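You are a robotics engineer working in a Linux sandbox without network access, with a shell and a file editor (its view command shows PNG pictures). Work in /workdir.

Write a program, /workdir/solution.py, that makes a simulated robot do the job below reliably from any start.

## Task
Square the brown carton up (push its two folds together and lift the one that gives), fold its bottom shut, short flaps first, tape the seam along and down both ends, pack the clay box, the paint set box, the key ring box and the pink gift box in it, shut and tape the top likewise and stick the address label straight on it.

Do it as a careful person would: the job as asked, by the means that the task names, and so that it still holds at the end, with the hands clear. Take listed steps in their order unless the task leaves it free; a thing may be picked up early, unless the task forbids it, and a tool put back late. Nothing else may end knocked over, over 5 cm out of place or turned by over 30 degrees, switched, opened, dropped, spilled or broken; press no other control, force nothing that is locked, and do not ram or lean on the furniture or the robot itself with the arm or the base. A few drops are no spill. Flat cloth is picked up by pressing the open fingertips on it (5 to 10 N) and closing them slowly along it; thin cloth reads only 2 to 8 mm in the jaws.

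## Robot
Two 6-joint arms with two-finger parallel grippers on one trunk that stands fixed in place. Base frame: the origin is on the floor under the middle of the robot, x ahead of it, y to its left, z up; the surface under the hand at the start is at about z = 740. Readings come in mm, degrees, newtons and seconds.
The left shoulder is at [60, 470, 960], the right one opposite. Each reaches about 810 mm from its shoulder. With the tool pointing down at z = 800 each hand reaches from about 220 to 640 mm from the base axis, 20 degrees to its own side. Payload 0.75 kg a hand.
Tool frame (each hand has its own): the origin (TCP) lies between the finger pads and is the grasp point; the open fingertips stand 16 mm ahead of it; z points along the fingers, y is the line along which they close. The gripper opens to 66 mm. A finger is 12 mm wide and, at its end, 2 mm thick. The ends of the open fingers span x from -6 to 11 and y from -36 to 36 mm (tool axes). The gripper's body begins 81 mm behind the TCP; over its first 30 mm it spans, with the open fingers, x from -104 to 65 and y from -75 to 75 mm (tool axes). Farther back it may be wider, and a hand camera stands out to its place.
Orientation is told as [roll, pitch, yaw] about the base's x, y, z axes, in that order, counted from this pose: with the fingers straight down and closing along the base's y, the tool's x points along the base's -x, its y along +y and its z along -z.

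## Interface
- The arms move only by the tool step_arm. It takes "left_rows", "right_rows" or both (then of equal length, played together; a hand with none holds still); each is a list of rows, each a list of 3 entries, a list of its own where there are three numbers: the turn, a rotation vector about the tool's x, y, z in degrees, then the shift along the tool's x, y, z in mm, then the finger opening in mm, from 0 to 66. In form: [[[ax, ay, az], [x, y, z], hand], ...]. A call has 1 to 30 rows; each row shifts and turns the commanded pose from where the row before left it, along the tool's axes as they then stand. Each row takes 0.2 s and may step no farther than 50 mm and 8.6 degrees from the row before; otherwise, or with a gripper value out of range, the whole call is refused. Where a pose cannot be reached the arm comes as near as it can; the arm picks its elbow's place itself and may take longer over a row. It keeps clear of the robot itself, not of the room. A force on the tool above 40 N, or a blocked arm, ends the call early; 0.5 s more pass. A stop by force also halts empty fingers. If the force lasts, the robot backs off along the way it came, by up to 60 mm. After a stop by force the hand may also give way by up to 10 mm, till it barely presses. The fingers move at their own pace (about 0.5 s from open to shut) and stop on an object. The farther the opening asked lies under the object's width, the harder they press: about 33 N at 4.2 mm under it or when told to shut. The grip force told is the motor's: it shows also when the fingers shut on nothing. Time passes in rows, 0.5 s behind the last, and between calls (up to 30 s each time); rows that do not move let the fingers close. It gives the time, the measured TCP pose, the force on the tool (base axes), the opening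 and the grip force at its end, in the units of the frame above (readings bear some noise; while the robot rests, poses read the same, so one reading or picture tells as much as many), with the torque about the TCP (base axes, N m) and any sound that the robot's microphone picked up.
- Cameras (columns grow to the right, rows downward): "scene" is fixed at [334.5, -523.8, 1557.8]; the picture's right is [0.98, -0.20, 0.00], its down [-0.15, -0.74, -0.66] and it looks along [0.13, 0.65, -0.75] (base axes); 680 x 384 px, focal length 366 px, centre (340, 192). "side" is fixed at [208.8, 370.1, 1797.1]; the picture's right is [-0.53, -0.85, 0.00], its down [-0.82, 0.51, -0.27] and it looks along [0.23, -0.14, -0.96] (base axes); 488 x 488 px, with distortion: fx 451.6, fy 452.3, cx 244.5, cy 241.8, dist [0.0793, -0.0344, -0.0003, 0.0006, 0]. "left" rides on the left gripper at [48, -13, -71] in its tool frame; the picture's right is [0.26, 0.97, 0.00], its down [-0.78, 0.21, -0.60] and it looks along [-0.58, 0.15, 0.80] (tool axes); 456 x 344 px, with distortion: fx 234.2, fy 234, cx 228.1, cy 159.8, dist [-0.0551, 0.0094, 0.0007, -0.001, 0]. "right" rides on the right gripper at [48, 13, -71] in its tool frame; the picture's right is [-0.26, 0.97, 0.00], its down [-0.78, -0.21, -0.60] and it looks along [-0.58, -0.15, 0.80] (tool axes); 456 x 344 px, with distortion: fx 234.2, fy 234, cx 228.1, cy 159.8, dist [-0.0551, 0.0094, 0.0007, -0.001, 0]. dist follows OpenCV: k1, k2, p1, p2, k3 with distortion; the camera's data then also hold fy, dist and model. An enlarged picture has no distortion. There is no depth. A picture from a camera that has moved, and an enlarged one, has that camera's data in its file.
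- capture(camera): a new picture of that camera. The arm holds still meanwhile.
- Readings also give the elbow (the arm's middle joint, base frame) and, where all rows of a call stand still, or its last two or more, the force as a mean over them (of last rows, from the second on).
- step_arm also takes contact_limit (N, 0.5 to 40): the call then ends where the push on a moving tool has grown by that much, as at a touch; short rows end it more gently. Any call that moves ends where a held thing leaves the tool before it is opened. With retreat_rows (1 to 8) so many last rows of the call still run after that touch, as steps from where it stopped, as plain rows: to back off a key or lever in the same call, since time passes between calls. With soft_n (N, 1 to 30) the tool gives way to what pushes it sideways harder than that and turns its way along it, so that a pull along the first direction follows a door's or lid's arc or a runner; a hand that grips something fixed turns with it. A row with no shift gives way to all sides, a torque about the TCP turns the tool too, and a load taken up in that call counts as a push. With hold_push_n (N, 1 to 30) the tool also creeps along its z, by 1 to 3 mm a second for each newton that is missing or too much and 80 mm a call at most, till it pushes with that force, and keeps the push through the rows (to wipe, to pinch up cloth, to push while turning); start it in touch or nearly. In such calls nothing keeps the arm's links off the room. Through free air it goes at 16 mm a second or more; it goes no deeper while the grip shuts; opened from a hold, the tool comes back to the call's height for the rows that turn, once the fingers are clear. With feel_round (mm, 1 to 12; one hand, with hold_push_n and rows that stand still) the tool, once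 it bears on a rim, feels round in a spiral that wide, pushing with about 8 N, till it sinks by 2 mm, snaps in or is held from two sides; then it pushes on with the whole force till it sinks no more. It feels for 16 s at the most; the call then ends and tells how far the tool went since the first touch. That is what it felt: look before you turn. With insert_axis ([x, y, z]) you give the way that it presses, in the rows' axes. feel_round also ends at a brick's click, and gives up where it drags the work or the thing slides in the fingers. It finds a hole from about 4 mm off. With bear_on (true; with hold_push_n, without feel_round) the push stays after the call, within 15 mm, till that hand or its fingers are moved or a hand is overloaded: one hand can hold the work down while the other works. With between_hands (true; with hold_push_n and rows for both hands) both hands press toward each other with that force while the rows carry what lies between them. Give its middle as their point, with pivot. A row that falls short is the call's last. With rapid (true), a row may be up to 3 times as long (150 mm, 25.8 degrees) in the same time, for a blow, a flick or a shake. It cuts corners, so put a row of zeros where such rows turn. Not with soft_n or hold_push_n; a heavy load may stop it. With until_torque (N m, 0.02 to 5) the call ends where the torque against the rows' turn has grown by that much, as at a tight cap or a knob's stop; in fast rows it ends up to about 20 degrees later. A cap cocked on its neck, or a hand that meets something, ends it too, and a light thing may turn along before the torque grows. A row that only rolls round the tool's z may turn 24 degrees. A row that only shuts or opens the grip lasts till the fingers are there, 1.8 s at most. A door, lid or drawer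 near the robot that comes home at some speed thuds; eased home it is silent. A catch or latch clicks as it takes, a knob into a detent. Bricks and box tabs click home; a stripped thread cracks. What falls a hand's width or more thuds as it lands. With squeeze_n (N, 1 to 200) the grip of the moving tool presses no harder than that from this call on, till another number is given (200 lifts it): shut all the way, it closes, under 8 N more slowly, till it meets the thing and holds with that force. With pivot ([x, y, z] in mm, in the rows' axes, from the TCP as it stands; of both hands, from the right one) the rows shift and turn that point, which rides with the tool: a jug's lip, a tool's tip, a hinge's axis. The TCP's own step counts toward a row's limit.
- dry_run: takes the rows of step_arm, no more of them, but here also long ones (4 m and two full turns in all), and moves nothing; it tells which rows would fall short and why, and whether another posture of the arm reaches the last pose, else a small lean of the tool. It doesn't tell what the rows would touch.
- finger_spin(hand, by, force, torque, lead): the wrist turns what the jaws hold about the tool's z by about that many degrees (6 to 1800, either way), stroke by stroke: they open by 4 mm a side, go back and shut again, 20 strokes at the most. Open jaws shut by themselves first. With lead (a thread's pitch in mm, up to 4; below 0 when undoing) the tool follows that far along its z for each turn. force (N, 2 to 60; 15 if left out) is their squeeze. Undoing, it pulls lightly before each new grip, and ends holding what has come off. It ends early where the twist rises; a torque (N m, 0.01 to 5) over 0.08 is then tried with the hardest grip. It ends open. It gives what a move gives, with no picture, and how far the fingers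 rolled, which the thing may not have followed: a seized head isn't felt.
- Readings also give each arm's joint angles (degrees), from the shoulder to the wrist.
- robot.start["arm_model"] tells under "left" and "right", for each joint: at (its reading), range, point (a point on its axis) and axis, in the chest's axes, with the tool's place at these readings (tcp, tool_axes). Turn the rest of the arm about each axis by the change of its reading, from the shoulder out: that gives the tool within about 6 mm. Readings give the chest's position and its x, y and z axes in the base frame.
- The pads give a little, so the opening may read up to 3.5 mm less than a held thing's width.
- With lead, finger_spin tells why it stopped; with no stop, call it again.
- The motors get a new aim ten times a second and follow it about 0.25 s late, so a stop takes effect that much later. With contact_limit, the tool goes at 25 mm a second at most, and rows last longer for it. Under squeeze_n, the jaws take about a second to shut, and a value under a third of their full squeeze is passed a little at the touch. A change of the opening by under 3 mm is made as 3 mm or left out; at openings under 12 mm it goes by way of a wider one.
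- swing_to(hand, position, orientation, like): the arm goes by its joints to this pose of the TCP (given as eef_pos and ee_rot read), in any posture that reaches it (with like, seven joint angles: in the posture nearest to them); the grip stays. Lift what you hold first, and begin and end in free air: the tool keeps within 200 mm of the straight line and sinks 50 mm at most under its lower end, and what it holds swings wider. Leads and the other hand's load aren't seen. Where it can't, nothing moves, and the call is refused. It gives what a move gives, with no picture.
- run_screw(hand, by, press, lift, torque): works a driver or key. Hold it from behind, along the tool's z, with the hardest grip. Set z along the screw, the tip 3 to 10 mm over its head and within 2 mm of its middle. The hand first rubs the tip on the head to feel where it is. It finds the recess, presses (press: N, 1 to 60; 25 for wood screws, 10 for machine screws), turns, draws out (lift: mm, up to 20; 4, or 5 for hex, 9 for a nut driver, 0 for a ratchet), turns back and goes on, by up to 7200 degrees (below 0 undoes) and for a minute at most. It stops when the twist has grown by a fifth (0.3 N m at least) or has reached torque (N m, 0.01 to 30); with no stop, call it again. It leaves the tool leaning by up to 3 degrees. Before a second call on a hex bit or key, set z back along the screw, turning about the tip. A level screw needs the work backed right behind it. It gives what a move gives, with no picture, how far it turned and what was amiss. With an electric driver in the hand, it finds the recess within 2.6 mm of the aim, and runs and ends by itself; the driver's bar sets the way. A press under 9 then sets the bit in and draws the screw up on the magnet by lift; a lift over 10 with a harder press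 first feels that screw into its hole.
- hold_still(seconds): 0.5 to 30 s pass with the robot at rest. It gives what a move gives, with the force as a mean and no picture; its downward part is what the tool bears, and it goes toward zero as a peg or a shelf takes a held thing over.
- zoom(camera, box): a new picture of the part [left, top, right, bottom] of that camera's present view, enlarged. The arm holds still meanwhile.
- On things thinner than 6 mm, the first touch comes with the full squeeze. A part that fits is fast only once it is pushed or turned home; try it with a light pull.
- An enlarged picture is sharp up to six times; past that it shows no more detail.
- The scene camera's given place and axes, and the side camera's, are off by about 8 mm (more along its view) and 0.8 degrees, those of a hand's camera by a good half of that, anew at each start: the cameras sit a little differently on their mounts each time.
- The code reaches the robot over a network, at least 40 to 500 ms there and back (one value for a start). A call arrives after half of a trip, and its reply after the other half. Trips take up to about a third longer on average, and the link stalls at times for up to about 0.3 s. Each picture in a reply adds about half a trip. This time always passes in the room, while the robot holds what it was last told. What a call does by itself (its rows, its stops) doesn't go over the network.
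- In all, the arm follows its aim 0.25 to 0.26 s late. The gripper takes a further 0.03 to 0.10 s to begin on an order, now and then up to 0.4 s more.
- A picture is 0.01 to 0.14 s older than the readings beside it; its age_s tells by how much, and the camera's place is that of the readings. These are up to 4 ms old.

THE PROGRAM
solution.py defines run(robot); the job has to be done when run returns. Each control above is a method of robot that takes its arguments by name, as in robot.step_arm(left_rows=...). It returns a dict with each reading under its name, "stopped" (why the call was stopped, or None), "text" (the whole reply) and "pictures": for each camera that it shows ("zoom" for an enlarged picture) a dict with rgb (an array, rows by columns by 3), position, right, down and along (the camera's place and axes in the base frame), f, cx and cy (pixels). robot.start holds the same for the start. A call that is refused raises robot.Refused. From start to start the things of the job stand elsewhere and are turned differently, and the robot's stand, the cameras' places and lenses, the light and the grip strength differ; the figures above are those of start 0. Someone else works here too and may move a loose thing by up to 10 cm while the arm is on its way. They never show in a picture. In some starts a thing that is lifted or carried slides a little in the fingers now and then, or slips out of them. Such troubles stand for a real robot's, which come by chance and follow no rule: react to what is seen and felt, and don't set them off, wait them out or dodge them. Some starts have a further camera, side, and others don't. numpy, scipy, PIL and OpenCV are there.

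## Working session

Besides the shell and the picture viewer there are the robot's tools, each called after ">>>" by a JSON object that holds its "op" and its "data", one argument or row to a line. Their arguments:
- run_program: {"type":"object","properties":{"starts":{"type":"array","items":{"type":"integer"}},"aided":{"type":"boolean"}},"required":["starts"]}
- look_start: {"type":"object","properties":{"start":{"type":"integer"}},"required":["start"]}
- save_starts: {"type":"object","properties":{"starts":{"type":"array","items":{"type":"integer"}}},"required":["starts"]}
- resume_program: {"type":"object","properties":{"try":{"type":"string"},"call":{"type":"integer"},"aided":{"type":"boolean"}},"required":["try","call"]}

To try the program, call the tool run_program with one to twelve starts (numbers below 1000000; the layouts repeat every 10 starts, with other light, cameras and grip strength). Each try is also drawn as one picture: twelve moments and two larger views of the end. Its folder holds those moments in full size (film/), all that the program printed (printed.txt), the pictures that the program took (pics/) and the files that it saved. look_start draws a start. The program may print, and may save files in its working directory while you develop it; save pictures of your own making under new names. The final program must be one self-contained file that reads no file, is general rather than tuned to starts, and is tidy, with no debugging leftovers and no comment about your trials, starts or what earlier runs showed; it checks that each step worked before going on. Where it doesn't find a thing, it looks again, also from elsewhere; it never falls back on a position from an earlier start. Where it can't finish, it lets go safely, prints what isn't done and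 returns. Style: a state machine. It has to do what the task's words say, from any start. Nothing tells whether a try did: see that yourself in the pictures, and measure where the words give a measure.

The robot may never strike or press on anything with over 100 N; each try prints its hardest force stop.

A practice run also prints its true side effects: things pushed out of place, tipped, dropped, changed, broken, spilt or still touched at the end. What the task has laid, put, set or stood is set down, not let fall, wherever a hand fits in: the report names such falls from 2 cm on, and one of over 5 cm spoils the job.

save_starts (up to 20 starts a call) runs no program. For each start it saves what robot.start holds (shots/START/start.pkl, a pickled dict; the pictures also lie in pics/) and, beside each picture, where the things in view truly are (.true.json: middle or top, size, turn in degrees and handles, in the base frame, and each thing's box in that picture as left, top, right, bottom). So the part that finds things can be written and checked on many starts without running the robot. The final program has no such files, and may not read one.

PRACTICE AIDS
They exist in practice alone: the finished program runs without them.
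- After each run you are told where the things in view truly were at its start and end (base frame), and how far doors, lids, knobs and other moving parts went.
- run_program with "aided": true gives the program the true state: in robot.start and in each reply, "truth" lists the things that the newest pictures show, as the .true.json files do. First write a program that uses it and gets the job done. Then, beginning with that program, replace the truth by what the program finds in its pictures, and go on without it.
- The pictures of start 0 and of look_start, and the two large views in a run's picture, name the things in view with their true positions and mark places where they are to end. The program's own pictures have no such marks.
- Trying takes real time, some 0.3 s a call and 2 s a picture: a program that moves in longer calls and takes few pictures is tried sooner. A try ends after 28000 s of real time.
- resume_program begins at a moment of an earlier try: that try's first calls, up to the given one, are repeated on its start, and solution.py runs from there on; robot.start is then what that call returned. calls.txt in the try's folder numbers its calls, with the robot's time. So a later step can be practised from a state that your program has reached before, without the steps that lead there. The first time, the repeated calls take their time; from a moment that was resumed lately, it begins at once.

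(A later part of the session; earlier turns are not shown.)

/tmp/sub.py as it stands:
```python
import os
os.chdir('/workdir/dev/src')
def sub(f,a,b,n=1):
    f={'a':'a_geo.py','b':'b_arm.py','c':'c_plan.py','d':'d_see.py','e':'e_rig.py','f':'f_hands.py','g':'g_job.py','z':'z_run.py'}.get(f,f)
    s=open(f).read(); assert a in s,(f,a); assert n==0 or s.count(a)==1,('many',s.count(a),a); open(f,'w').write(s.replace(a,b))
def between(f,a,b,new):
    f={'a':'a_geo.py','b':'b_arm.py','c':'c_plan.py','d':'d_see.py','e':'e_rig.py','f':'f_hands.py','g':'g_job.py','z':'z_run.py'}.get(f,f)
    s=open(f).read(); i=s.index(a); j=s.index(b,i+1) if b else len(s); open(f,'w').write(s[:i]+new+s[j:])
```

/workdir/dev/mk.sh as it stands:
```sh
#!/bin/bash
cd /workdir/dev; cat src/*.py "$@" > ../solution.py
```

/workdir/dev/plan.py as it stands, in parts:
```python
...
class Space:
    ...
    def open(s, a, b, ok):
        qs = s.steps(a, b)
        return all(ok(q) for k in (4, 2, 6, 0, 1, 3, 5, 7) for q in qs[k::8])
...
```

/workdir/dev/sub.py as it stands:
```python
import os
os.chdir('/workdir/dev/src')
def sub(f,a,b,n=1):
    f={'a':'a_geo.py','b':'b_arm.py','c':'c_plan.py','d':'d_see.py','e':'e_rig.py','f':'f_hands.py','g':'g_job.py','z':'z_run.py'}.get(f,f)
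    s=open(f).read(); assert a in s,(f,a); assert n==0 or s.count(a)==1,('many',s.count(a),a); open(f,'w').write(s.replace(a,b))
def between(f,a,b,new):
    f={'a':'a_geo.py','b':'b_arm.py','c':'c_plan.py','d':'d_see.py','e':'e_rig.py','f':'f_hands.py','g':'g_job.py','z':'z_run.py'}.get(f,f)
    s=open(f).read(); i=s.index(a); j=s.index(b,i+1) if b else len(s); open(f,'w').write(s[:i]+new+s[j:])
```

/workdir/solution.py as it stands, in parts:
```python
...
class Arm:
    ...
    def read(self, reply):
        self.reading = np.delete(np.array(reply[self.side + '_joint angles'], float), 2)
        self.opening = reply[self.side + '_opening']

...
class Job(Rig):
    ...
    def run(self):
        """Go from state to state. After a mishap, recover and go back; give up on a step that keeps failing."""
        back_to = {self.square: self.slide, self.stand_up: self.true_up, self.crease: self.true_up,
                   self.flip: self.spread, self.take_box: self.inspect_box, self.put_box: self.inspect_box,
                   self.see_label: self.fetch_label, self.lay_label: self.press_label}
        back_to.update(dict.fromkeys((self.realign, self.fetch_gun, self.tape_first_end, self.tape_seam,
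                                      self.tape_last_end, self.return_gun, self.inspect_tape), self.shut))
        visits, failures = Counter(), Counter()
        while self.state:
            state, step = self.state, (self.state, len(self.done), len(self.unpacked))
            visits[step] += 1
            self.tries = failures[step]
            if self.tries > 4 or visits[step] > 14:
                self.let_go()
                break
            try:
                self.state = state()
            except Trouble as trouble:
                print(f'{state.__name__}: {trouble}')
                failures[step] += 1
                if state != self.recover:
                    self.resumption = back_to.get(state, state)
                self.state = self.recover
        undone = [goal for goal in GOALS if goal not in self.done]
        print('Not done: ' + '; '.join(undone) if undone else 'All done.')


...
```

>>> {"op": "run_program", "data": {
  "starts": [92,96,99,118,108,98,88,115,97,94],
  "aided": true
}}

```text
start 92: the program ran to its end; ended at 1440 s after 665 calls; force stops 0; side effects: none; picture: runs/124_start92/film.png
truly, at the start (base frame, mm): brown carton middle [448.0, 87.0, 742.0], turned -97.0 degrees; clay box middle [449.0, 291.0, 765.0], turned 175.0 degrees; brown carton inside top [404.0, 92.0, 818.0], turned -97.0 degrees; paint set box middle [460.0, 370.0, 763.0], turned 168.0 degrees; key ring box middle [471.0, 449.0, 761.0], turned 178.0 degrees; pink gift box middle [482.0, 528.0, 767.0], turned 165.0 degrees; address label middle [481.0, -255.0, 815.0], turned -96.0 degrees; brown carton back bottom flap middle [342.0, -51.0, 751.0], turned to 0.0 degrees (shut 90.0, open 0.0); brown carton back wall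 middle [430.0, -62.0, 751.0], turned to 178.0 degrees (shut 90.0, open 0.0); brown carton front bottom flap middle [360.0, 98.0, 742.0], turned to 0.0 degrees (shut 90.0, open 0.0); order ware board middle [471.0, 409.0, 744.0], turned 172.0 degrees; brown carton left bottom flap middle [368.0, 132.0, 748.0], turned to 0.0 degrees (shut 90.0, open 0.0); brown carton left wall middle [452.0, 122.0, 748.0], turned to 2.0 degrees (shut 90.0, open 0.0); brown carton back top flap middle [518.0, -73.0, 751.0], turned to 0.0 degrees (shut 90.0, open 0.0); brown carton front top flap middle [536.0, 76.0, 742.0], turned to 0.0 degrees (shut 90.0, open 0.0); brown carton left top flap middle [537.0, 111.0, 748.0], turned to 0.0 degrees (shut 90.0, open 0.0)
truly, at the end (base frame, mm): brown carton middle [374.0, -96.0, 792.0], turned 140.0 degrees; address label middle [481.0, -255.0, 815.0], turned -96.0 degrees; label feeder middle [507.0, -258.0, 777.0], turned -96.0 degrees; brown carton right top flap middle [365.0, 13.0, 830.0], turned to 103.2 degrees (shut 90.0, open 0.0); brown carton left top flap middle [478.0, -84.0, 831.0], turned to 102.0 degrees (shut 90.0, open 0.0); brown carton left wall middle [508.0, -107.0, 792.0], turned to 88.1 degrees (shut 90.0, open 0.0); brown carton right wall middle [335.0, 36.0, 792.0], turned to 88.1 degrees (shut 90.0, open 0.0); brown carton front top flap middle [399.0, -67.0, 843.0], turned to 90.6 degrees (shut 90.0, open 0.0); brown carton back top flap middle [444.0, -4.0, 843.0], turned to 90.8 degrees (shut 90.0, open 0.0); red tape gun middle [457.0, -434.0, 769.0], turned -3.0 degrees; brown carton back wall middle [469.0, 25.0, 792.0], turned to 91.9 degrees (shut 90.0, open 0.0)
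truly, parts that move: brown carton back bottom flap turns from 90 (shut) to 0 (open) degrees: 0 at the start, -3.4 to 90.7 on the way, 90 at the end; brown carton back wall turns from 90 (shut) to 0 (open) degrees: 178 at the start, 76.7 to 178 on the way, 91.9 at the end; brown carton front bottom flap turns from 90 (shut) to 0 (open) degrees: 0 at the start, 0 to 90.9 on the way, 90 at the end; brown carton left bottom flap turns from 90 (shut) to 0 (open) degrees: 0 at the start, -0.4 to 172 on the way, 89.7 at the end; brown carton left wall turns from 90 (shut) to 0 (open) degrees: 2 at the start, 2 to 103.3 on the way, 88.1 at the end; brown carton back top flap turns from 90 (shut) to 0 (open) degrees: 0 at the start, -112.3 to 90.8 on the way, 90.8 at the end; brown carton front top flap turns from 90 (shut) to 0 (open) degrees: 0 at the start, -119.5 to 90.8 on the way, 90.6 at the end; brown carton left top flap turns from 90 (shut) to 0 (open) degrees: 0 at the start, 0 to 172 on the way, 102 at the end
inspect_tape: the tape has gaps
ended in fetch_label

start 96: the program ran to its end; ended at 1279 s after 683 calls; force stops 0; side effects: none; picture: runs/124_start96/film.png
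truly, at the start (base frame, mm): brown carton middle [430.0, 100.0, 742.0], turned -90.0 degrees; clay box middle [434.0, 284.0, 765.0], turned 179.0 degrees; brown carton inside top [385.0, 100.0, 818.0], turned -90.0 degrees; paint set box middle [439.0, 364.0, 763.0], turned 172.0 degrees; key ring box middle [445.0, 444.0, 761.0], turned -178.0 degrees; pink gift box middle [451.0, 524.0, 767.0], turned 169.0 degrees; address label middle [469.0, -250.0, 815.0], turned -90.0 degrees; brown carton back bottom flap middle [341.0, -50.0, 751.0], turned to 0.0 degrees (shut 90.0, open 0.0); brown carton front bottom flap middle [341.0, 100.0, 742.0], turned to 0.0 degrees (shut 90.0, open 0.0); brown carton left bottom flap middle [345.0, 135.0, 748.0], turned to 0.0 degrees (shut 90.0, open 0.0); brown carton back wall middle [430.0, -50.0, 751.0], turned to 178.0 degrees (shut 90.0, open 0.0); brown carton left wall middle [430.0, 135.0, 748.0], turned to 2.0 degrees (shut 90.0, open 0.0); order ware board middle [447.0, 404.0, 744.0], turned 176.0 degrees; brown carton back top flap middle [519.0, -50.0, 751.0], turned to 0.0 degrees (shut 90.0, open 0.0); brown carton front top flap middle [519.0, 100.0, 742.0], turned to 0.0 degrees (shut 90.0, open 0.0); brown carton left top flap middle [515.0, 135.0, 748.0], turned to 0.0 degrees (shut 90.0, open 0.0)
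truly, at the end (base frame, mm): brown carton middle [374.0, -93.0, 792.0], turned 140.0 degrees; address label middle [469.0, -250.0, 815.0], turned -90.0 degrees; label feeder middle [495.0, -250.0, 777.0], turned -90.0 degrees; brown carton right top flap middle [363.0, 17.0, 829.0], turned to 105.4 degrees (shut 90.0, open 0.0); brown carton left top flap middle [477.0, -80.0, 831.0], turned to 101.7 degrees (shut 90.0, open 0.0); brown carton left wall middle [506.0, -103.0, 792.0], turned to 87.6 degrees (shut 90.0, open 0.0); brown carton right wall middle [334.0, 39.0, 792.0], turned to 87.6 degrees (shut 90.0, open 0.0); brown carton front top flap middle [398.0, -63.0, 843.0], turned to 90.5 degrees (shut 90.0, open 0.0); brown carton back top flap middle [442.0, 0.0, 843.0], turned to 90.7 degrees (shut 90.0, open 0.0); red tape gun middle [459.0, -409.0, 769.0], turned -1.0 degrees; brown carton back wall middle [467.0, 29.0, 792.0], turned to 92.4 degrees (shut 90.0, open 0.0)
truly, parts that move: brown carton back bottom flap turns from 90 (shut) to 0 (open) degrees: 0 at the start, -3.1 to 90.8 on the way, 90 at the end; brown carton front bottom flap turns from 90 (shut) to 0 (open) degrees: 0 at the start, 0 to 90.8 on the way, 90 at the end; brown carton left bottom flap turns from 90 (shut) to 0 (open) degrees: 0 at the start, -0.3 to 172 on the way, 89.7 at the end; brown carton back wall turns from 90 (shut) to 0 (open) degrees: 178 at the start, 70.9 to 178 on the way, 92.4 at the end; brown carton left wall turns from 90 (shut) to 0 (open) degrees: 2 at the start, 2 to 109.1 on the way, 87.6 at the end; brown carton back top flap turns from 90 (shut) to 0 (open) degrees: 0 at the start, -112.9 to 90.8 on the way, 90.7 at the end; brown carton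 front top flap turns from 90 (shut) to 0 (open) degrees: 0 at the start, -118 to 90.8 on the way, 90.5 at the end; brown carton left top flap turns from 90 (shut) to 0 (open) degrees: 0 at the start, 0 to 172 on the way, 101.7 at the end
inspect_tape: the tape has gaps
ended in fetch_label

start 99: the program ran to its end; ended at 1288 s after 658 calls; force stops 0; side effects: none; picture: runs/124_start99/film.png
truly, at the start (base frame, mm): brown carton middle [430.0, 100.0, 742.0], turned -90.0 degrees; clay box middle [344.0, 476.0, 765.0], turned 67.0 degrees; brown carton inside top [385.0, 100.0, 818.0], turned -90.0 degrees; paint set box middle [415.0, 441.0, 763.0], turned 60.0 degrees; key ring box middle [487.0, 406.0, 761.0], turned 70.0 degrees; pink gift box middle [559.0, 370.0, 767.0], turned 57.0 degrees; address label middle [469.0, -250.0, 815.0], turned -90.0 degrees; brown carton back bottom flap middle [341.0, -50.0, 751.0], turned to 0.0 degrees (shut 90.0, open 0.0); brown carton front bottom flap middle [341.0, 100.0, 742.0], turned to 0.0 degrees (shut 90.0, open 0.0); brown carton left bottom flap middle [345.0, 135.0, 748.0], turned to 0.0 degrees (shut 90.0, open 0.0); order ware board middle [449.0, 419.0, 744.0], turned 64.0 degrees; brown carton back wall middle [430.0, -50.0, 751.0], turned to 178.0 degrees (shut 90.0, open 0.0); brown carton left wall middle [430.0, 135.0, 748.0], turned to 2.0 degrees (shut 90.0, open 0.0); brown carton back top flap middle [519.0, -50.0, 751.0], turned to 0.0 degrees (shut 90.0, open 0.0); brown carton front top flap middle [519.0, 100.0, 742.0], turned to 0.0 degrees (shut 90.0, open 0.0); brown carton left top flap middle [515.0, 135.0, 748.0], turned to 0.0 degrees (shut 90.0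, open 0.0)
truly, at the end (base frame, mm): brown carton middle [372.0, -97.0, 792.0], turned 140.0 degrees; address label middle [469.0, -250.0, 815.0], turned -90.0 degrees; label feeder middle [495.0, -250.0, 777.0], turned -90.0 degrees; brown carton right top flap middle [362.0, 12.0, 829.0], turned to 105.2 degrees (shut 90.0, open 0.0); brown carton left top flap middle [476.0, -85.0, 831.0], turned to 101.6 degrees (shut 90.0, open 0.0); brown carton left wall middle [506.0, -108.0, 792.0], turned to 88.2 degrees (shut 90.0, open 0.0); brown carton right wall middle [334.0, 35.0, 792.0], turned to 88.2 degrees (shut 90.0, open 0.0); brown carton front top flap middle [396.0, -68.0, 843.0], turned to 90.6 degrees (shut 90.0, open 0.0); brown carton back top flap middle [443.0, -5.0, 842.0], turned to 90.9 degrees (shut 90.0, open 0.0); red tape gun middle [452.0, -409.0, 769.0], turned -3.0 degrees; brown carton back wall middle [467.0, 24.0, 792.0], turned to 91.8 degrees (shut 90.0, open 0.0)
truly, parts that move: brown carton back bottom flap turns from 90 (shut) to 0 (open) degrees: 0 at the start, -4.3 to 90.8 on the way, 90 at the end; brown carton front bottom flap turns from 90 (shut) to 0 (open) degrees: 0 at the start, 0 to 90.9 on the way, 90 at the end; brown carton left bottom flap turns from 90 (shut) to 0 (open) degrees: 0 at the start, 0 to 172 on the way, 89.7 at the end; brown carton back wall turns from 90 (shut) to 0 (open) degrees: 178 at the start, 72.1 to 178 on the way, 91.8 at the end; brown carton left wall turns from 90 (shut) to 0 (open) degrees: 2 at the start, 2 to 107.9 on the way, 88.2 at the end; brown carton back top flap turns from 90 (shut) to 0 (open) degrees: 0 at the start, -110.9 to 90.9 on the way, 90.9 at the end; brown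 carton front top flap turns from 90 (shut) to 0 (open) degrees: 0 at the start, -121.2 to 90.8 on the way, 90.6 at the end; brown carton left top flap turns from 90 (shut) to 0 (open) degrees: 0 at the start, 0 to 172 on the way, 101.6 at the end
inspect_tape: the tape has gaps
ended in fetch_label

start 118: the program ran to its end; ended at 1319 s after 663 calls; force stops 0; side effects: none; picture: runs/124_start118/film.png
truly, at the start (base frame, mm): brown carton middle [380.0, 100.0, 742.0], turned -90.0 degrees; clay box middle [383.0, 292.0, 765.0], turned 176.0 degrees; brown carton inside top [335.0, 100.0, 818.0], turned -90.0 degrees; paint set box middle [392.0, 372.0, 763.0], turned 169.0 degrees; key ring box middle [402.0, 451.0, 761.0], turned 179.0 degrees; pink gift box middle [412.0, 531.0, 767.0], turned 166.0 degrees; address label middle [419.0, -250.0, 815.0], turned -90.0 degrees; brown carton back wall middle [380.0, -50.0, 751.0], turned to 178.0 degrees (shut 90.0, open 0.0); brown carton back bottom flap middle [291.0, -50.0, 751.0], turned to 0.0 degrees (shut 90.0, open 0.0); brown carton front bottom flap middle [291.0, 100.0, 742.0], turned to 0.0 degrees (shut 90.0, open 0.0); order ware board middle [402.0, 411.0, 744.0], turned 173.0 degrees; brown carton left wall middle [380.0, 135.0, 748.0], turned to 2.0 degrees (shut 90.0, open 0.0); brown carton back top flap middle [469.0, -50.0, 751.0], turned to 0.0 degrees (shut 90.0, open 0.0); brown carton left bottom flap middle [295.0, 135.0, 748.0], turned to 0.0 degrees (shut 90.0, open 0.0); brown carton front top flap middle [469.0, 100.0, 742.0], turned to 0.0 degrees (shut 90.0, open 0.0); brown carton left top flap middle [465.0, 135.0, 748.0], turned to 0.0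 degrees (shut 90.0, open 0.0)
truly, at the end (base frame, mm): brown carton middle [367.0, -94.0, 792.0], turned 140.0 degrees; address label middle [419.0, -250.0, 815.0], turned -90.0 degrees; label feeder middle [445.0, -250.0, 777.0], turned -90.0 degrees; brown carton left top flap middle [470.0, -82.0, 831.0], turned to 101.6 degrees (shut 90.0, open 0.0); brown carton right top flap middle [358.0, 16.0, 831.0], turned to 102.6 degrees (shut 90.0, open 0.0); brown carton left wall middle [500.0, -105.0, 792.0], turned to 87.5 degrees (shut 90.0, open 0.0); brown carton right wall middle [328.0, 39.0, 792.0], turned to 87.5 degrees (shut 90.0, open 0.0); brown carton front top flap middle [392.0, -65.0, 843.0], turned to 90.4 degrees (shut 90.0, open 0.0); brown carton back top flap middle [436.0, -2.0, 843.0], turned to 90.7 degrees (shut 90.0, open 0.0); red tape gun middle [400.0, -406.0, 769.0], turned -2.0 degrees; brown carton back wall middle [461.0, 27.0, 792.0], turned to 92.5 degrees (shut 90.0, open 0.0)
truly, parts that move: brown carton back wall turns from 90 (shut) to 0 (open) degrees: 178 at the start, 78.4 to 178 on the way, 92.5 at the end; brown carton back bottom flap turns from 90 (shut) to 0 (open) degrees: 0 at the start, -3.2 to 90.9 on the way, 90 at the end; brown carton front bottom flap turns from 90 (shut) to 0 (open) degrees: 0 at the start, -1.5 to 90.9 on the way, 90 at the end; brown carton left wall turns from 90 (shut) to 0 (open) degrees: 2 at the start, 2 to 101.6 on the way, 87.5 at the end; brown carton back top flap turns from 90 (shut) to 0 (open) degrees: 0 at the start, -114.6 to 90.7 on the way, 90.7 at the end; brown carton left bottom flap turns from 90 (shut) to 0 (open) degrees: 0 at the start, 0 to 172 on the way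, 89.7 at the end; brown carton front top flap turns from 90 (shut) to 0 (open) degrees: 0 at the start, -119.4 to 90.6 on the way, 90.4 at the end; brown carton left top flap turns from 90 (shut) to 0 (open) degrees: 0 at the start, 0 to 172 on the way, 101.6 at the end
inspect_tape: the tape has gaps
ended in fetch_label

start 108: the program ran to its end; ended at 1409 s after 698 calls; force stops 0; side effects: none; picture: runs/124_start108/film.png
truly, at the start (base frame, mm): brown carton middle [380.0, 100.0, 742.0], turned -90.0 degrees; clay box middle [382.0, 293.0, 765.0], turned 176.0 degrees; brown carton inside top [335.0, 100.0, 818.0], turned -90.0 degrees; paint set box middle [392.0, 372.0, 763.0], turned 169.0 degrees; key ring box middle [402.0, 451.0, 761.0], turned 179.0 degrees; pink gift box middle [412.0, 531.0, 767.0], turned 166.0 degrees; address label middle [419.0, -250.0, 815.0], turned -90.0 degrees; brown carton front bottom flap middle [291.0, 100.0, 742.0], turned to 0.0 degrees (shut 90.0, open 0.0); brown carton left bottom flap middle [295.0, 135.0, 748.0], turned to 0.0 degrees (shut 90.0, open 0.0); brown carton back bottom flap middle [291.0, -50.0, 751.0], turned to 0.0 degrees (shut 90.0, open 0.0); brown carton left wall middle [380.0, 135.0, 748.0], turned to 2.0 degrees (shut 90.0, open 0.0); brown carton back wall middle [380.0, -50.0, 751.0], turned to 178.0 degrees (shut 90.0, open 0.0); brown carton right bottom flap middle [295.0, -85.0, 744.0], turned to -0.0 degrees (shut 90.0, open 0.0); order ware board middle [402.0, 411.0, 744.0], turned 173.0 degrees; brown carton front top flap middle [469.0, 100.0, 742.0], turned to 0.0 degrees (shut 90.0, open 0.0); brown carton left top flap middle [465.0,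 135.0, 748.0], turned to 0.0 degrees (shut 90.0, open 0.0)
truly, at the end (base frame, mm): brown carton middle [369.0, -99.0, 792.0], turned 140.0 degrees; address label middle [419.0, -250.0, 815.0], turned -90.0 degrees; label feeder middle [445.0, -250.0, 777.0], turned -90.0 degrees; brown carton right top flap middle [359.0, 11.0, 831.0], turned to 101.9 degrees (shut 90.0, open 0.0); brown carton left top flap middle [472.0, -86.0, 832.0], turned to 101.4 degrees (shut 90.0, open 0.0); brown carton left wall middle [502.0, -109.0, 792.0], turned to 87.6 degrees (shut 90.0, open 0.0); brown carton right wall middle [330.0, 34.0, 792.0], turned to 87.6 degrees (shut 90.0, open 0.0); brown carton front top flap middle [394.0, -69.0, 843.0], turned to 90.5 degrees (shut 90.0, open 0.0); brown carton back top flap middle [438.0, -6.0, 843.0], turned to 90.6 degrees (shut 90.0, open 0.0); red tape gun middle [421.0, -407.0, 769.0], turned -2.0 degrees; brown carton back wall middle [462.0, 24.0, 792.0], turned to 92.4 degrees (shut 90.0, open 0.0)
truly, parts that move: brown carton front bottom flap turns from 90 (shut) to 0 (open) degrees: 0 at the start, -1.5 to 90.7 on the way, 90 at the end; brown carton left bottom flap turns from 90 (shut) to 0 (open) degrees: 0 at the start, -0.3 to 172 on the way, 89.7 at the end; brown carton back bottom flap turns from 90 (shut) to 0 (open) degrees: 0 at the start, -3.6 to 90.7 on the way, 90 at the end; brown carton left wall turns from 90 (shut) to 0 (open) degrees: 2 at the start, 2 to 102.5 on the way, 87.6 at the end; brown carton back wall turns from 90 (shut) to 0 (open) degrees: 178 at the start, 77.5 to 178 on the way, 92.4 at the end; brown carton right bottom flap turns from 90 (shut) to 0 (open) degrees: -0 at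 the start, -0.2 to 172 on the way, 89.7 at the end; brown carton front top flap turns from 90 (shut) to 0 (open) degrees: 0 at the start, -119.7 to 90.6 on the way, 90.5 at the end; brown carton left top flap turns from 90 (shut) to 0 (open) degrees: 0 at the start, 0 to 172 on the way, 101.4 at the end
square: the walls did not part
inspect_tape: the tape has gaps
ended in fetch_label

start 98: the program ran to its end; ended at 1446 s after 737 calls; force stops 0; side effects: none; picture: runs/124_start98/film.png
truly, at the start (base frame, mm): brown carton middle [380.0, 100.0, 742.0], turned -90.0 degrees; clay box middle [383.0, 292.0, 765.0], turned 176.0 degrees; brown carton inside top [335.0, 100.0, 818.0], turned -90.0 degrees; paint set box middle [392.0, 372.0, 763.0], turned 169.0 degrees; key ring box middle [402.0, 451.0, 761.0], turned 179.0 degrees; pink gift box middle [412.0, 531.0, 767.0], turned 166.0 degrees; address label middle [419.0, -250.0, 815.0], turned -90.0 degrees; brown carton back bottom flap middle [291.0, -50.0, 751.0], turned to 0.0 degrees (shut 90.0, open 0.0); brown carton back wall middle [380.0, -50.0, 751.0], turned to 178.0 degrees (shut 90.0, open 0.0); order ware board middle [402.0, 411.0, 744.0], turned 173.0 degrees; brown carton front bottom flap middle [291.0, 100.0, 742.0], turned to 0.0 degrees (shut 90.0, open 0.0); brown carton left bottom flap middle [295.0, 135.0, 748.0], turned to 0.0 degrees (shut 90.0, open 0.0); brown carton right wall middle [380.0, -85.0, 744.0], turned to 2.0 degrees (shut 90.0, open 0.0); brown carton left wall middle [380.0, 135.0, 748.0], turned to 2.0 degrees (shut 90.0, open 0.0); brown carton back top flap middle [469.0, -50.0, 751.0], turned to 0.0 degrees (shut 90.0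, open 0.0); brown carton front top flap middle [469.0, 100.0, 742.0], turned to 0.0 degrees (shut 90.0, open 0.0)
truly, at the end (base frame, mm): brown carton middle [368.0, -96.0, 792.0], turned 140.0 degrees; address label middle [419.0, -250.0, 815.0], turned -90.0 degrees; label feeder middle [445.0, -250.0, 777.0], turned -90.0 degrees; brown carton right top flap middle [359.0, 14.0, 831.0], turned to 101.5 degrees (shut 90.0, open 0.0); brown carton left top flap middle [471.0, -84.0, 831.0], turned to 101.6 degrees (shut 90.0, open 0.0); brown carton left wall middle [500.0, -107.0, 792.0], turned to 87.5 degrees (shut 90.0, open 0.0); brown carton right wall middle [329.0, 37.0, 792.0], turned to 87.5 degrees (shut 90.0, open 0.0); brown carton front top flap middle [392.0, -67.0, 843.0], turned to 90.4 degrees (shut 90.0, open 0.0); brown carton back top flap middle [437.0, -4.0, 843.0], turned to 90.6 degrees (shut 90.0, open 0.0); red tape gun middle [397.0, -406.0, 769.0], turned -1.0 degrees; brown carton back wall middle [462.0, 26.0, 792.0], turned to 92.5 degrees (shut 90.0, open 0.0)
truly, parts that move: brown carton back bottom flap turns from 90 (shut) to 0 (open) degrees: 0 at the start, -2.5 to 90.8 on the way, 90 at the end; brown carton back wall turns from 90 (shut) to 0 (open) degrees: 178 at the start, 72.5 to 178 on the way, 92.5 at the end; brown carton front bottom flap turns from 90 (shut) to 0 (open) degrees: 0 at the start, 0 to 90.8 on the way, 90 at the end; brown carton left bottom flap turns from 90 (shut) to 0 (open) degrees: 0 at the start, -0.6 to 172 on the way, 89.7 at the end; brown carton right wall turns from 90 (shut) to 0 (open) degrees: 2 at the start, 2 to 107.5 on the way, 87.5 at the end; brown carton left wall turns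 from 90 (shut) to 0 (open) degrees: 2 at the start, 2 to 107.5 on the way, 87.5 at the end; brown carton back top flap turns from 90 (shut) to 0 (open) degrees: 0 at the start, -113.8 to 90.7 on the way, 90.6 at the end; brown carton front top flap turns from 90 (shut) to 0 (open) degrees: 0 at the start, -119.7 to 90.7 on the way, 90.4 at the end
square: the walls did not part
square: the walls did not part
inspect_tape: the tape has gaps
ended in fetch_label

start 88: the program ran to its end; ended at 1282 s after 688 calls; force stops 0; side effects: none; picture: runs/124_start88/film.png
truly, at the start (base frame, mm): brown carton middle [380.0, 100.0, 742.0], turned -90.0 degrees; clay box middle [383.0, 292.0, 765.0], turned 176.0 degrees; brown carton inside top [335.0, 100.0, 818.0], turned -90.0 degrees; paint set box middle [392.0, 372.0, 763.0], turned 169.0 degrees; key ring box middle [402.0, 451.0, 761.0], turned 179.0 degrees; pink gift box middle [412.0, 531.0, 767.0], turned 166.0 degrees; address label middle [419.0, -250.0, 815.0], turned -90.0 degrees; order ware board middle [402.0, 411.0, 744.0], turned 173.0 degrees; brown carton back bottom flap middle [291.0, -50.0, 751.0], turned to 0.0 degrees (shut 90.0, open 0.0); brown carton back wall middle [380.0, -50.0, 751.0], turned to 178.0 degrees (shut 90.0, open 0.0); brown carton front bottom flap middle [291.0, 100.0, 742.0], turned to 0.0 degrees (shut 90.0, open 0.0); brown carton left bottom flap middle [295.0, 135.0, 748.0], turned to 0.0 degrees (shut 90.0, open 0.0); brown carton left wall middle [380.0, 135.0, 748.0], turned to 2.0 degrees (shut 90.0, open 0.0); brown carton back top flap middle [469.0, -50.0, 751.0], turned to 0.0 degrees (shut 90.0, open 0.0); brown carton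 front top flap middle [469.0, 100.0, 742.0], turned to 0.0 degrees (shut 90.0, open 0.0); brown carton left top flap middle [465.0, 135.0, 748.0], turned to 0.0 degrees (shut 90.0, open 0.0)
truly, at the end (base frame, mm): brown carton middle [368.0, -92.0, 792.0], turned 139.0 degrees; address label middle [419.0, -250.0, 815.0], turned -90.0 degrees; brown carton right top flap middle [360.0, 18.0, 832.0], turned to 101.3 degrees (shut 90.0, open 0.0); label feeder middle [445.0, -250.0, 777.0], turned -90.0 degrees; brown carton left top flap middle [471.0, -81.0, 832.0], turned to 100.9 degrees (shut 90.0, open 0.0); brown carton left wall middle [501.0, -104.0, 792.0], turned to 87.6 degrees (shut 90.0, open 0.0); brown carton right wall middle [331.0, 41.0, 792.0], turned to 87.6 degrees (shut 90.0, open 0.0); brown carton front top flap middle [393.0, -63.0, 843.0], turned to 90.4 degrees (shut 90.0, open 0.0); brown carton back top flap middle [439.0, 0.0, 843.0], turned to 90.6 degrees (shut 90.0, open 0.0); red tape gun middle [406.0, -409.0, 769.0], turned -1.0 degrees; brown carton back wall middle [464.0, 29.0, 792.0], turned to 92.4 degrees (shut 90.0, open 0.0)
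truly, parts that move: brown carton back bottom flap turns from 90 (shut) to 0 (open) degrees: 0 at the start, -2.2 to 90.7 on the way, 90 at the end; brown carton back wall turns from 90 (shut) to 0 (open) degrees: 178 at the start, 74.8 to 178 on the way, 92.4 at the end; brown carton front bottom flap turns from 90 (shut) to 0 (open) degrees: 0 at the start, -1.5 to 90.6 on the way, 90 at the end; brown carton left bottom flap turns from 90 (shut) to 0 (open) degrees: 0 at the start, -1 to 172 on the way, 89.7 at the end; brown carton left wall turns from 90 (shut) to 0 (open) degrees: 2 at the start, 2 to 105.2 on the way, 87.6 at the end; brown carton back top flap turns from 90 (shut) to 0 (open) degrees: 0 at the start, -113.5 to 90.7 on the way, 90.6 at the end; brown carton front top flap turns from 90 (shut) to 0 (open) degrees: 0 at the start, -118.2 to 90.6 on the way, 90.4 at the end; brown carton left top flap turns from 90 (shut) to 0 (open) degrees: 0 at the start, 0 to 172 on the way, 100.9 at the end
inspect_tape: the tape has gaps
ended in fetch_label

start 115: the program ran to its end; ended at 1276 s after 674 calls; force stops 0; side effects: none; picture: runs/124_start115/film.png
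truly, at the start (base frame, mm): brown carton middle [480.0, 100.0, 742.0], turned -90.0 degrees; clay box middle [461.0, 574.0, 765.0], turned 0.0 degrees; brown carton inside top [435.0, 100.0, 818.0], turned -90.0 degrees; paint set box middle [458.0, 494.0, 763.0], turned -7.0 degrees; key ring box middle [454.0, 414.0, 761.0], turned 3.0 degrees; pink gift box middle [451.0, 334.0, 767.0], turned -10.0 degrees; address label middle [519.0, -250.0, 815.0], turned -90.0 degrees; red tape gun middle [505.0, -405.0, 769.0], turned 0.0 degrees; order ware board middle [451.0, 454.0, 744.0], turned -3.0 degrees; door lever middle [139.0, 671.0, 1021.0], turned to -0.0 degrees (shut 0.0, open 40.0); orange t-shirt middle [744.0, -658.0, 772.0], its own corners (two of the hem, then the upper outer ends) [[740.0, -579.0, 741.0], [748.0, -651.0, 741.0], [646.0, -707.0, 741.0], [821.0, -603.0, 741.0]], the middle of its top edge [722.0, -742.0, 745.0], 21% lying open; label feeder middle [545.0, -250.0, 777.0], turned -90.0 degrees; brown carton left bottom flap middle [395.0, 135.0, 748.0], turned to 0.0 degrees (shut 90.0, open 0.0); brown carton left wall middle [480.0, 135.0, 748.0], turned to 2.0 degrees (shut 90.0, open 0.0); brown carton front bottom flap middle [391.0, 100.0, 742.0], turned to 0.0 degrees (shut 90.0, open 0.0)
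truly, at the end (base frame, mm): brown carton middle [364.0, -61.0, 792.0], turned 142.0 degrees; address label middle [519.0, -250.0, 815.0], turned -90.0 degrees; label feeder middle [545.0, -250.0, 777.0], turned -90.0 degrees; brown carton left top flap middle [467.0, -45.0, 833.0], turned to 98.8 degrees (shut 90.0, open 0.0); brown carton right top flap middle [351.0, 48.0, 833.0], turned to 99.8 degrees (shut 90.0, open 0.0); brown carton left wall middle [497.0, -67.0, 792.0], turned to 87.7 degrees (shut 90.0, open 0.0); brown carton right wall middle [320.0, 70.0, 792.0], turned to 87.7 degrees (shut 90.0, open 0.0); brown carton front top flap middle [387.0, -31.0, 843.0], turned to 90.4 degrees (shut 90.0, open 0.0); brown carton back top flap middle [430.0, 33.0, 843.0], turned to 90.6 degrees (shut 90.0, open 0.0); red tape gun middle [505.0, -405.0, 769.0], turned -2.0 degrees; brown carton back wall middle [453.0, 64.0, 792.0], turned to 92.3 degrees (shut 90.0, open 0.0)
truly, parts that move: door lever turns from 0 (shut) to 40 (open) degrees: -0 at the start, -0 to -0 on the way, -0 at the end; brown carton left bottom flap turns from 90 (shut) to 0 (open) degrees: 0 at the start, -0.9 to 172 on the way, 89.7 at the end; brown carton left wall turns from 90 (shut) to 0 (open) degrees: 2 at the start, 2 to 109.6 on the way, 87.7 at the end; brown carton front bottom flap turns from 90 (shut) to 0 (open) degrees: 0 at the start, -2.5 to 90.7 on the way, 90 at the end; brown carton left top flap turns from 90 (shut) to 0 (open) degrees: 0 at the start, 0 to 172 on the way, 98.8 at the end; brown carton front top flap turns from 90 (shut) to 0 (open) degrees: 0 at the start, -120.6 to 90.6 on the way, 90.4 at the end; brown carton back bottom flap turns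 from 90 (shut) to 0 (open) degrees: 0 at the start, -3.3 to 90.7 on the way, 90 at the end; brown carton back wall turns from 90 (shut) to 0 (open) degrees: 178 at the start, 70.4 to 178 on the way, 92.3 at the end
inspect_tape: the tape has gaps
ended in fetch_label

start 97: the program ran to its end; ended at 1508 s after 690 calls; force stops 0; side effects: none; picture: runs/124_start97/film.png
truly, at the start (base frame, mm): brown carton middle [449.0, 88.0, 742.0], turned -80.0 degrees; clay box middle [425.0, 521.0, 765.0], turned 32.0 degrees; brown carton inside top [405.0, 80.0, 818.0], turned -80.0 degrees; paint set box middle [463.0, 451.0, 763.0], turned 25.0 degrees; key ring box middle [501.0, 380.0, 761.0], turned 35.0 degrees; pink gift box middle [540.0, 310.0, 767.0], turned 22.0 degrees; address label middle [440.0, -252.0, 815.0], turned -91.0 degrees; brown carton front bottom flap middle [362.0, 72.0, 742.0], turned to 0.0 degrees (shut 90.0, open 0.0); brown carton left bottom flap middle [359.0, 107.0, 748.0], turned to 0.0 degrees (shut 90.0, open 0.0); brown carton back bottom flap middle [388.0, -75.0, 751.0], turned to 0.0 degrees (shut 90.0, open 0.0); brown carton left wall middle [443.0, 122.0, 748.0], turned to 2.0 degrees (shut 90.0, open 0.0); brown carton back wall middle [475.0, -60.0, 751.0], turned to 178.0 degrees (shut 90.0, open 0.0); order ware board middle [478.0, 413.0, 744.0], turned 29.0 degrees; brown carton left top flap middle [527.0, 137.0, 748.0], turned to 0.0 degrees (shut 90.0, open 0.0); brown carton front top flap middle [537.0, 103.0, 742.0], turned to 0.0 degrees (shut 90.0, open 0.0); brown carton back top flap middle [563.0, -44.0, 751.0], turned to 0.0 degrees (shut 90.0, open 0.0)
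truly, at the end (base frame, mm): brown carton middle [376.0, -99.0, 792.0], turned 140.0 degrees; address label middle [440.0, -252.0, 815.0], turned -91.0 degrees; brown carton right top flap middle [367.0, 11.0, 831.0], turned to 102.3 degrees (shut 90.0, open 0.0); label feeder middle [466.0, -253.0, 777.0], turned -91.0 degrees; brown carton left top flap middle [480.0, -87.0, 831.0], turned to 101.8 degrees (shut 90.0, open 0.0); brown carton left wall middle [509.0, -109.0, 792.0], turned to 87.6 degrees (shut 90.0, open 0.0); brown carton right wall middle [337.0, 34.0, 792.0], turned to 87.6 degrees (shut 90.0, open 0.0); brown carton front top flap middle [401.0, -70.0, 843.0], turned to 90.5 degrees (shut 90.0, open 0.0); brown carton back top flap middle [445.0, -6.0, 843.0], turned to 90.7 degrees (shut 90.0, open 0.0); red tape gun middle [481.0, -422.0, 769.0], turned -4.0 degrees; brown carton back wall middle [470.0, 23.0, 792.0], turned to 92.4 degrees (shut 90.0, open 0.0)
truly, parts that move: brown carton front bottom flap turns from 90 (shut) to 0 (open) degrees: 0 at the start, -3.7 to 90.6 on the way, 90 at the end; brown carton left bottom flap turns from 90 (shut) to 0 (open) degrees: 0 at the start, -0.9 to 172 on the way, 89.7 at the end; brown carton back bottom flap turns from 90 (shut) to 0 (open) degrees: 0 at the start, -2.2 to 90.7 on the way, 90 at the end; brown carton left wall turns from 90 (shut) to 0 (open) degrees: 2 at the start, 2 to 108.5 on the way, 87.6 at the end; brown carton back wall turns from 90 (shut) to 0 (open) degrees: 178 at the start, 71.5 to 178 on the way, 92.4 at the end; brown carton left top flap turns from 90 (shut) to 0 (open) degrees: 0 at the start, 0 to 172 on the way, 101.8 at the end; brown carton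 front top flap turns from 90 (shut) to 0 (open) degrees: 0 at the start, -118.5 to 90.6 on the way, 90.5 at the end; brown carton back top flap turns from 90 (shut) to 0 (open) degrees: 0 at the start, -113.1 to 90.7 on the way, 90.7 at the end
inspect_tape: the tape has gaps
ended in fetch_label

start 94: the program ran to its end; ended at 1370 s after 713 calls; force stops 0; side effects: none; picture: runs/124_start94/film.png
truly, at the start (base frame, mm): brown carton middle [430.0, 100.0, 742.0], turned -90.0 degrees; clay box middle [341.0, 411.0, 765.0], turned 111.0 degrees; brown carton inside top [385.0, 100.0, 818.0], turned -90.0 degrees; paint set box middle [417.0, 436.0, 763.0], turned 104.0 degrees; key ring box middle [493.0, 461.0, 761.0], turned 114.0 degrees; pink gift box middle [568.0, 487.0, 767.0], turned 101.0 degrees; address label middle [469.0, -250.0, 815.0], turned -90.0 degrees; red tape gun middle [454.0, -405.0, 769.0], turned 0.0 degrees; brown carton left bottom flap middle [345.0, 135.0, 748.0], turned to 0.0 degrees (shut 90.0, open 0.0); order ware board middle [456.0, 444.0, 744.0], turned 108.0 degrees; brown carton left wall middle [430.0, 135.0, 748.0], turned to 2.0 degrees (shut 90.0, open 0.0); brown carton front bottom flap middle [341.0, 100.0, 742.0], turned to 0.0 degrees (shut 90.0, open 0.0); orange t-shirt middle [694.0, -658.0, 772.0], its own corners (two of the hem, then the upper outer ends) [[689.0, -579.0, 741.0], [698.0, -651.0, 741.0], [596.0, -708.0, 741.0], [771.0, -604.0, 741.0]], the middle of its top edge [672.0, -742.0, 745.0], 21% lying open; brown carton left top flap middle [515.0, 135.0, 748.0], turned to 0.0 degrees (shut 90.0, open 0.0); label feeder middle [495.0, -250.0, 777.0], turned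 -90.0 degrees; brown carton front top flap middle [519.0, 100.0, 742.0], turned to 0.0 degrees (shut 90.0, open 0.0)
truly, at the end (base frame, mm): brown carton middle [370.0, -97.0, 792.0], turned 140.0 degrees; address label middle [469.0, -250.0, 815.0], turned -90.0 degrees; label feeder middle [495.0, -250.0, 777.0], turned -90.0 degrees; brown carton left top flap middle [474.0, -85.0, 832.0], turned to 101.4 degrees (shut 90.0, open 0.0); brown carton right top flap middle [361.0, 13.0, 830.0], turned to 103.1 degrees (shut 90.0, open 0.0); brown carton left wall middle [503.0, -108.0, 792.0], turned to 87.6 degrees (shut 90.0, open 0.0); brown carton right wall middle [332.0, 36.0, 792.0], turned to 87.6 degrees (shut 90.0, open 0.0); brown carton front top flap middle [395.0, -68.0, 843.0], turned to 90.5 degrees (shut 90.0, open 0.0); brown carton back top flap middle [440.0, -4.0, 843.0], turned to 90.7 degrees (shut 90.0, open 0.0); red tape gun middle [461.0, -412.0, 769.0], turned 1.0 degrees; brown carton back wall middle [464.0, 25.0, 792.0], turned to 92.4 degrees (shut 90.0, open 0.0)
truly, parts that move: brown carton left bottom flap turns from 90 (shut) to 0 (open) degrees: 0 at the start, -1 to 172 on the way, 89.7 at the end; brown carton left wall turns from 90 (shut) to 0 (open) degrees: 2 at the start, 2 to 107 on the way, 87.6 at the end; brown carton front bottom flap turns from 90 (shut) to 0 (open) degrees: 0 at the start, -3.9 to 90.7 on the way, 90 at the end; brown carton left top flap turns from 90 (shut) to 0 (open) degrees: 0 at the start, 0 to 172 on the way, 101.4 at the end; brown carton front top flap turns from 90 (shut) to 0 (open) degrees: 0 at the start, -117 to 90.7 on the way, 90.5 at the end; door lever turns from 0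 (shut) to 40 (open) degrees: -0 at the start, -0 to -0 on the way, -0 at the end; brown carton back bottom flap turns from 90 (shut) to 0 (open) degrees: 0 at the start, -2.7 to 90.7 on the way, 90 at the end; brown carton back wall turns from 90 (shut) to 0 (open) degrees: 178 at the start, 73 to 178 on the way, 92.4 at the end
inspect_tape: the tape has gaps
ended in fetch_label
```

```bash
cd /workdir/dev; ./mk.sh; cp ../solution.py clean_125.py; cp clean_122.py ../solution.py
cd ../runs; python3 /tmp/dabs.py Tf,Bf '124_*' | awk '{print $NF}' | tr '\n' ' '; echo; python3 /tmp/dabs.py Tl,Bl '124_*' | awk '{n=0; s=""; for(i=7;i<NF;i++) s=s" "$i; if (NF>9 || s ~ /X/) print $1,$2,s}'; grep -h " gaps " 124_*/log.txt | grep -v FAILED | awk '{print $3}' | tr '\n' ' '; echo; for d in 124_*; do n=$(awk '/STATE square/{exit} /STATE slide/{n++} END{print n}' $d/log.txt); echo -n "${d/_start//}:$((n-1)) "; done; echo; for d in 111_* 114_* 116_* 121_* 123_* 124_*; do n=$(grep -c "FAILED square" $d/log.txt); [ $n -gt 0 ] && echo -n "${d/_start//}:$n "; done; echo; ls -d 111_* 114_* 116_* 121_* 123_* 124_* | wc -l
```

```text
-15,-6 -9,-4 -14,-5 -15,-5 -15,-7 -20,-3!! -15,-6 -15,-6 -14,-6 -1,-5! -15,-6 -16,-4 -17,-5 -15,-6 -18,-7! -15,-6 -15,-5 -15,-6! -15,-6! -16,-6! -15,-6 -13,-5! -17,-5! -15,-5 -14,-5 -15,-6 -14,-6 -14,-5 -15,-7 -14,-6 
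124/115 Tl  -39,7! -49,-3!X!X
124/88 Tl  -40,10 -45,0 -41,5 -48,5
124/92 Tl  -33,8! -48,-3!X
0 0 0 0 0 0 0 0 0 0 0 0 0 0 0 0 0 0 0 0 0 0 0 0 0 0 0 0 0 0 
124/108:1 124/115:1 124/118:1 124/88:1 124/92:1 124/94:1 124/96:1 124/97:1 124/98:3 124/99:1 
116/86:5 123/93:1 123/94:1 124/108:1 124/98:2 
62
```

```bash
cd /workdir/runs; awk '/STATE slide/{f=1} /STATE stand_up/{exit} f' 124_start98/log.txt | grep -v "L20[0-9][0-9]\|L137" | awk '/STATE square/{g=1} g' | grep "truth\|L140[0-9]\|L141[0-9]\|table_error\|FAILED\|fit" | sed 's/ F\[[^]]*\]//g; s/ q\[[^]]*\]//g; s/doubt.*share//' | cut -c1-130 | head -40
```

```text
106   L1401 l e[ 0.6 -1.  -0.4] o0.0 r e[-1.  -1.5 -1.7] o65.9
107   L1402 l e[ 0.5 -0.3  0.1] o0.0 r e[-0.2  1.1  0.6] o65.9
108   L1402 r e[-0.5  0.6  1.5] o65.9
109   L1402 r e[-0.2 -0.6 -1.1] o65.9
110   L1403 l e[1.5 2.9 0.1] o0.0 r e[ 0.1 -0.7 -1.5] o65.9
111   L1407 l e[ 0.8  0.2 -0.1] o0.0 r e[-1.1  1.  -1.8] o66.1
112   L1409 l e[-0.4  0.3 -0.7] o0.0 r e[-1.8 -3.6 -3.9] o66.1
113   L1412 l e[-2.2 -2.2 -0.2] o0.0 r e[-3.3 -0.2 -0.9] o65.9
114   L1413 l e[-0.4  0.3 -1.9] o0.0 r e[ 0.  -0.5 -1.7] o65.9
114    table_error [-2.3 -0.5]
114 FAILED square Trouble('the walls did not part') 
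124    fit 4 [370.5  94.3  89.4   2.1   0.    0.    0.    0. ]  0.96 606
124    fit 4 [370.5  94.3  89.4   2.1   0.    0.    0.    0. ]  0.96 606
124    truth C[365.0, 90.0, 742.0] y-91.0 t0 lw=2 Bw=178 fbf=0 rw=2 ftf=0
129   L1401 l e[0.9 0.  0.1] o0.0 r e[ 0.4 -2.9 -1.6] o65.9
130   L1402 r e[-1.1  1.2 -1.2] o65.9
131   L1402 l e[1.4 0.5 0.1] o0.0 r e[1.4 2.6 2.4] o65.9
132   L1402 l e[ 0.9  0.6 -0.2] o0.0 r e[1.1 0.9 0.8] o65.9
133   L1403 l e[ 1.2  7.5 -0.3] o0.0 r e[-3.4  3.7 -0. ] o65.9
134   L1407 l e[-1.3  0.1  0. ] o0.0 r e[-4.1  1.1 -1.1] o66.1
135   L1409 l e[-3.2 -1.1 -0.4] o0.0 r e[ 0.1 -5.5 -3.6] o66.1
136   L1412 l e[-3.2 -1.7  0.1] o0.0 r e[-1.4 -0.3 -0.3] o65.9
137   L1413 l e[-3.4 -1.1 -2.4] o0.0 r e[-0.1 -1.3  0.2] o65.9
137    table_error [-2.5 -0.1]
137 FAILED square Trouble('the walls did not part') 
147    fit 4 [369.9  93.7  89.5   2.    0.    0.    0.    0. ]  0.97 625
147    fit 4 [369.9  93.7  89.5   2.    0.    0.    0.    0. ]  0.97 625
147    truth C[364.0, 90.0, 742.0] y-91.0 t0 lw=2 fbf=0 Bw=178 rw=2 ftf=0
152   L1401 l e[-2.2  0.1 -0.9] o0.0 r e[ 0.3 -3.  -0.5] o65.9
153   L1402 l e[-1.8 -0.2 -0.6] o0.0 r e[-0.8  0.8 -0.1] o65.9
154   L1402 l e[-1.8 -0.2 -0.6] o0.0 r e[-0.5  1.  -0. ] o65.9
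155   L1402 l e[-1.4 -0.3 -0.5] o0.0 r e[0.6 1.  0.4] o65.9
156   L1403 l e[ 1.7  4.7 -0.1] o0.0 r e[-0.1  1.2  1. ] o65.9
157   L1407 l e[ 0.8  0.6 -0.1] o0.0 r e[-2.1  1.6  0.4] o66.1
158   L1409 l e[-1.9  0.  -0.9] o0.0 r e[-2.2  1.5  1.8] o66.1
158    table_error [-2.2 -0. ]
170    fit 4 [391.4 -10.   89.5  71.6   0.    0.    0.    0. ]  0.87 571
170    fit 4 [391.4 -10.   89.5  71.6   0.    0.    0.    0. ]  0.87 568
170    truth C[385.0, -15.0, 742.0] y-91.0 t0 Bw=107 lbf=0 lw=72 rw=72
```

```bash
cd /workdir/dev; python3 - <<'E'
exec(open('/workdir/dev/sub.py').read())
sub('g', "if self.tries > 4 or visits[step] > 14:", "if self.tries > 6 or visits[step] > 20:")
E
./mk.sh; cp ../solution.py clean_125.py; python3 -m py_compile ../solution.py; python3 -m pyflakes ../solution.py 2>&1 | head; awk 'length>120' ../solution.py | wc -l; diff clean_122.py clean_125.py | grep '^>' | cut -c1-125 | sed -n 1,80p | grep -c .; grep -n "open(\|pickle\|truth" ../solution.py | grep -v "def \|_open(" | head
```

```text
python3.13: No module named pyflakes
0
48
```

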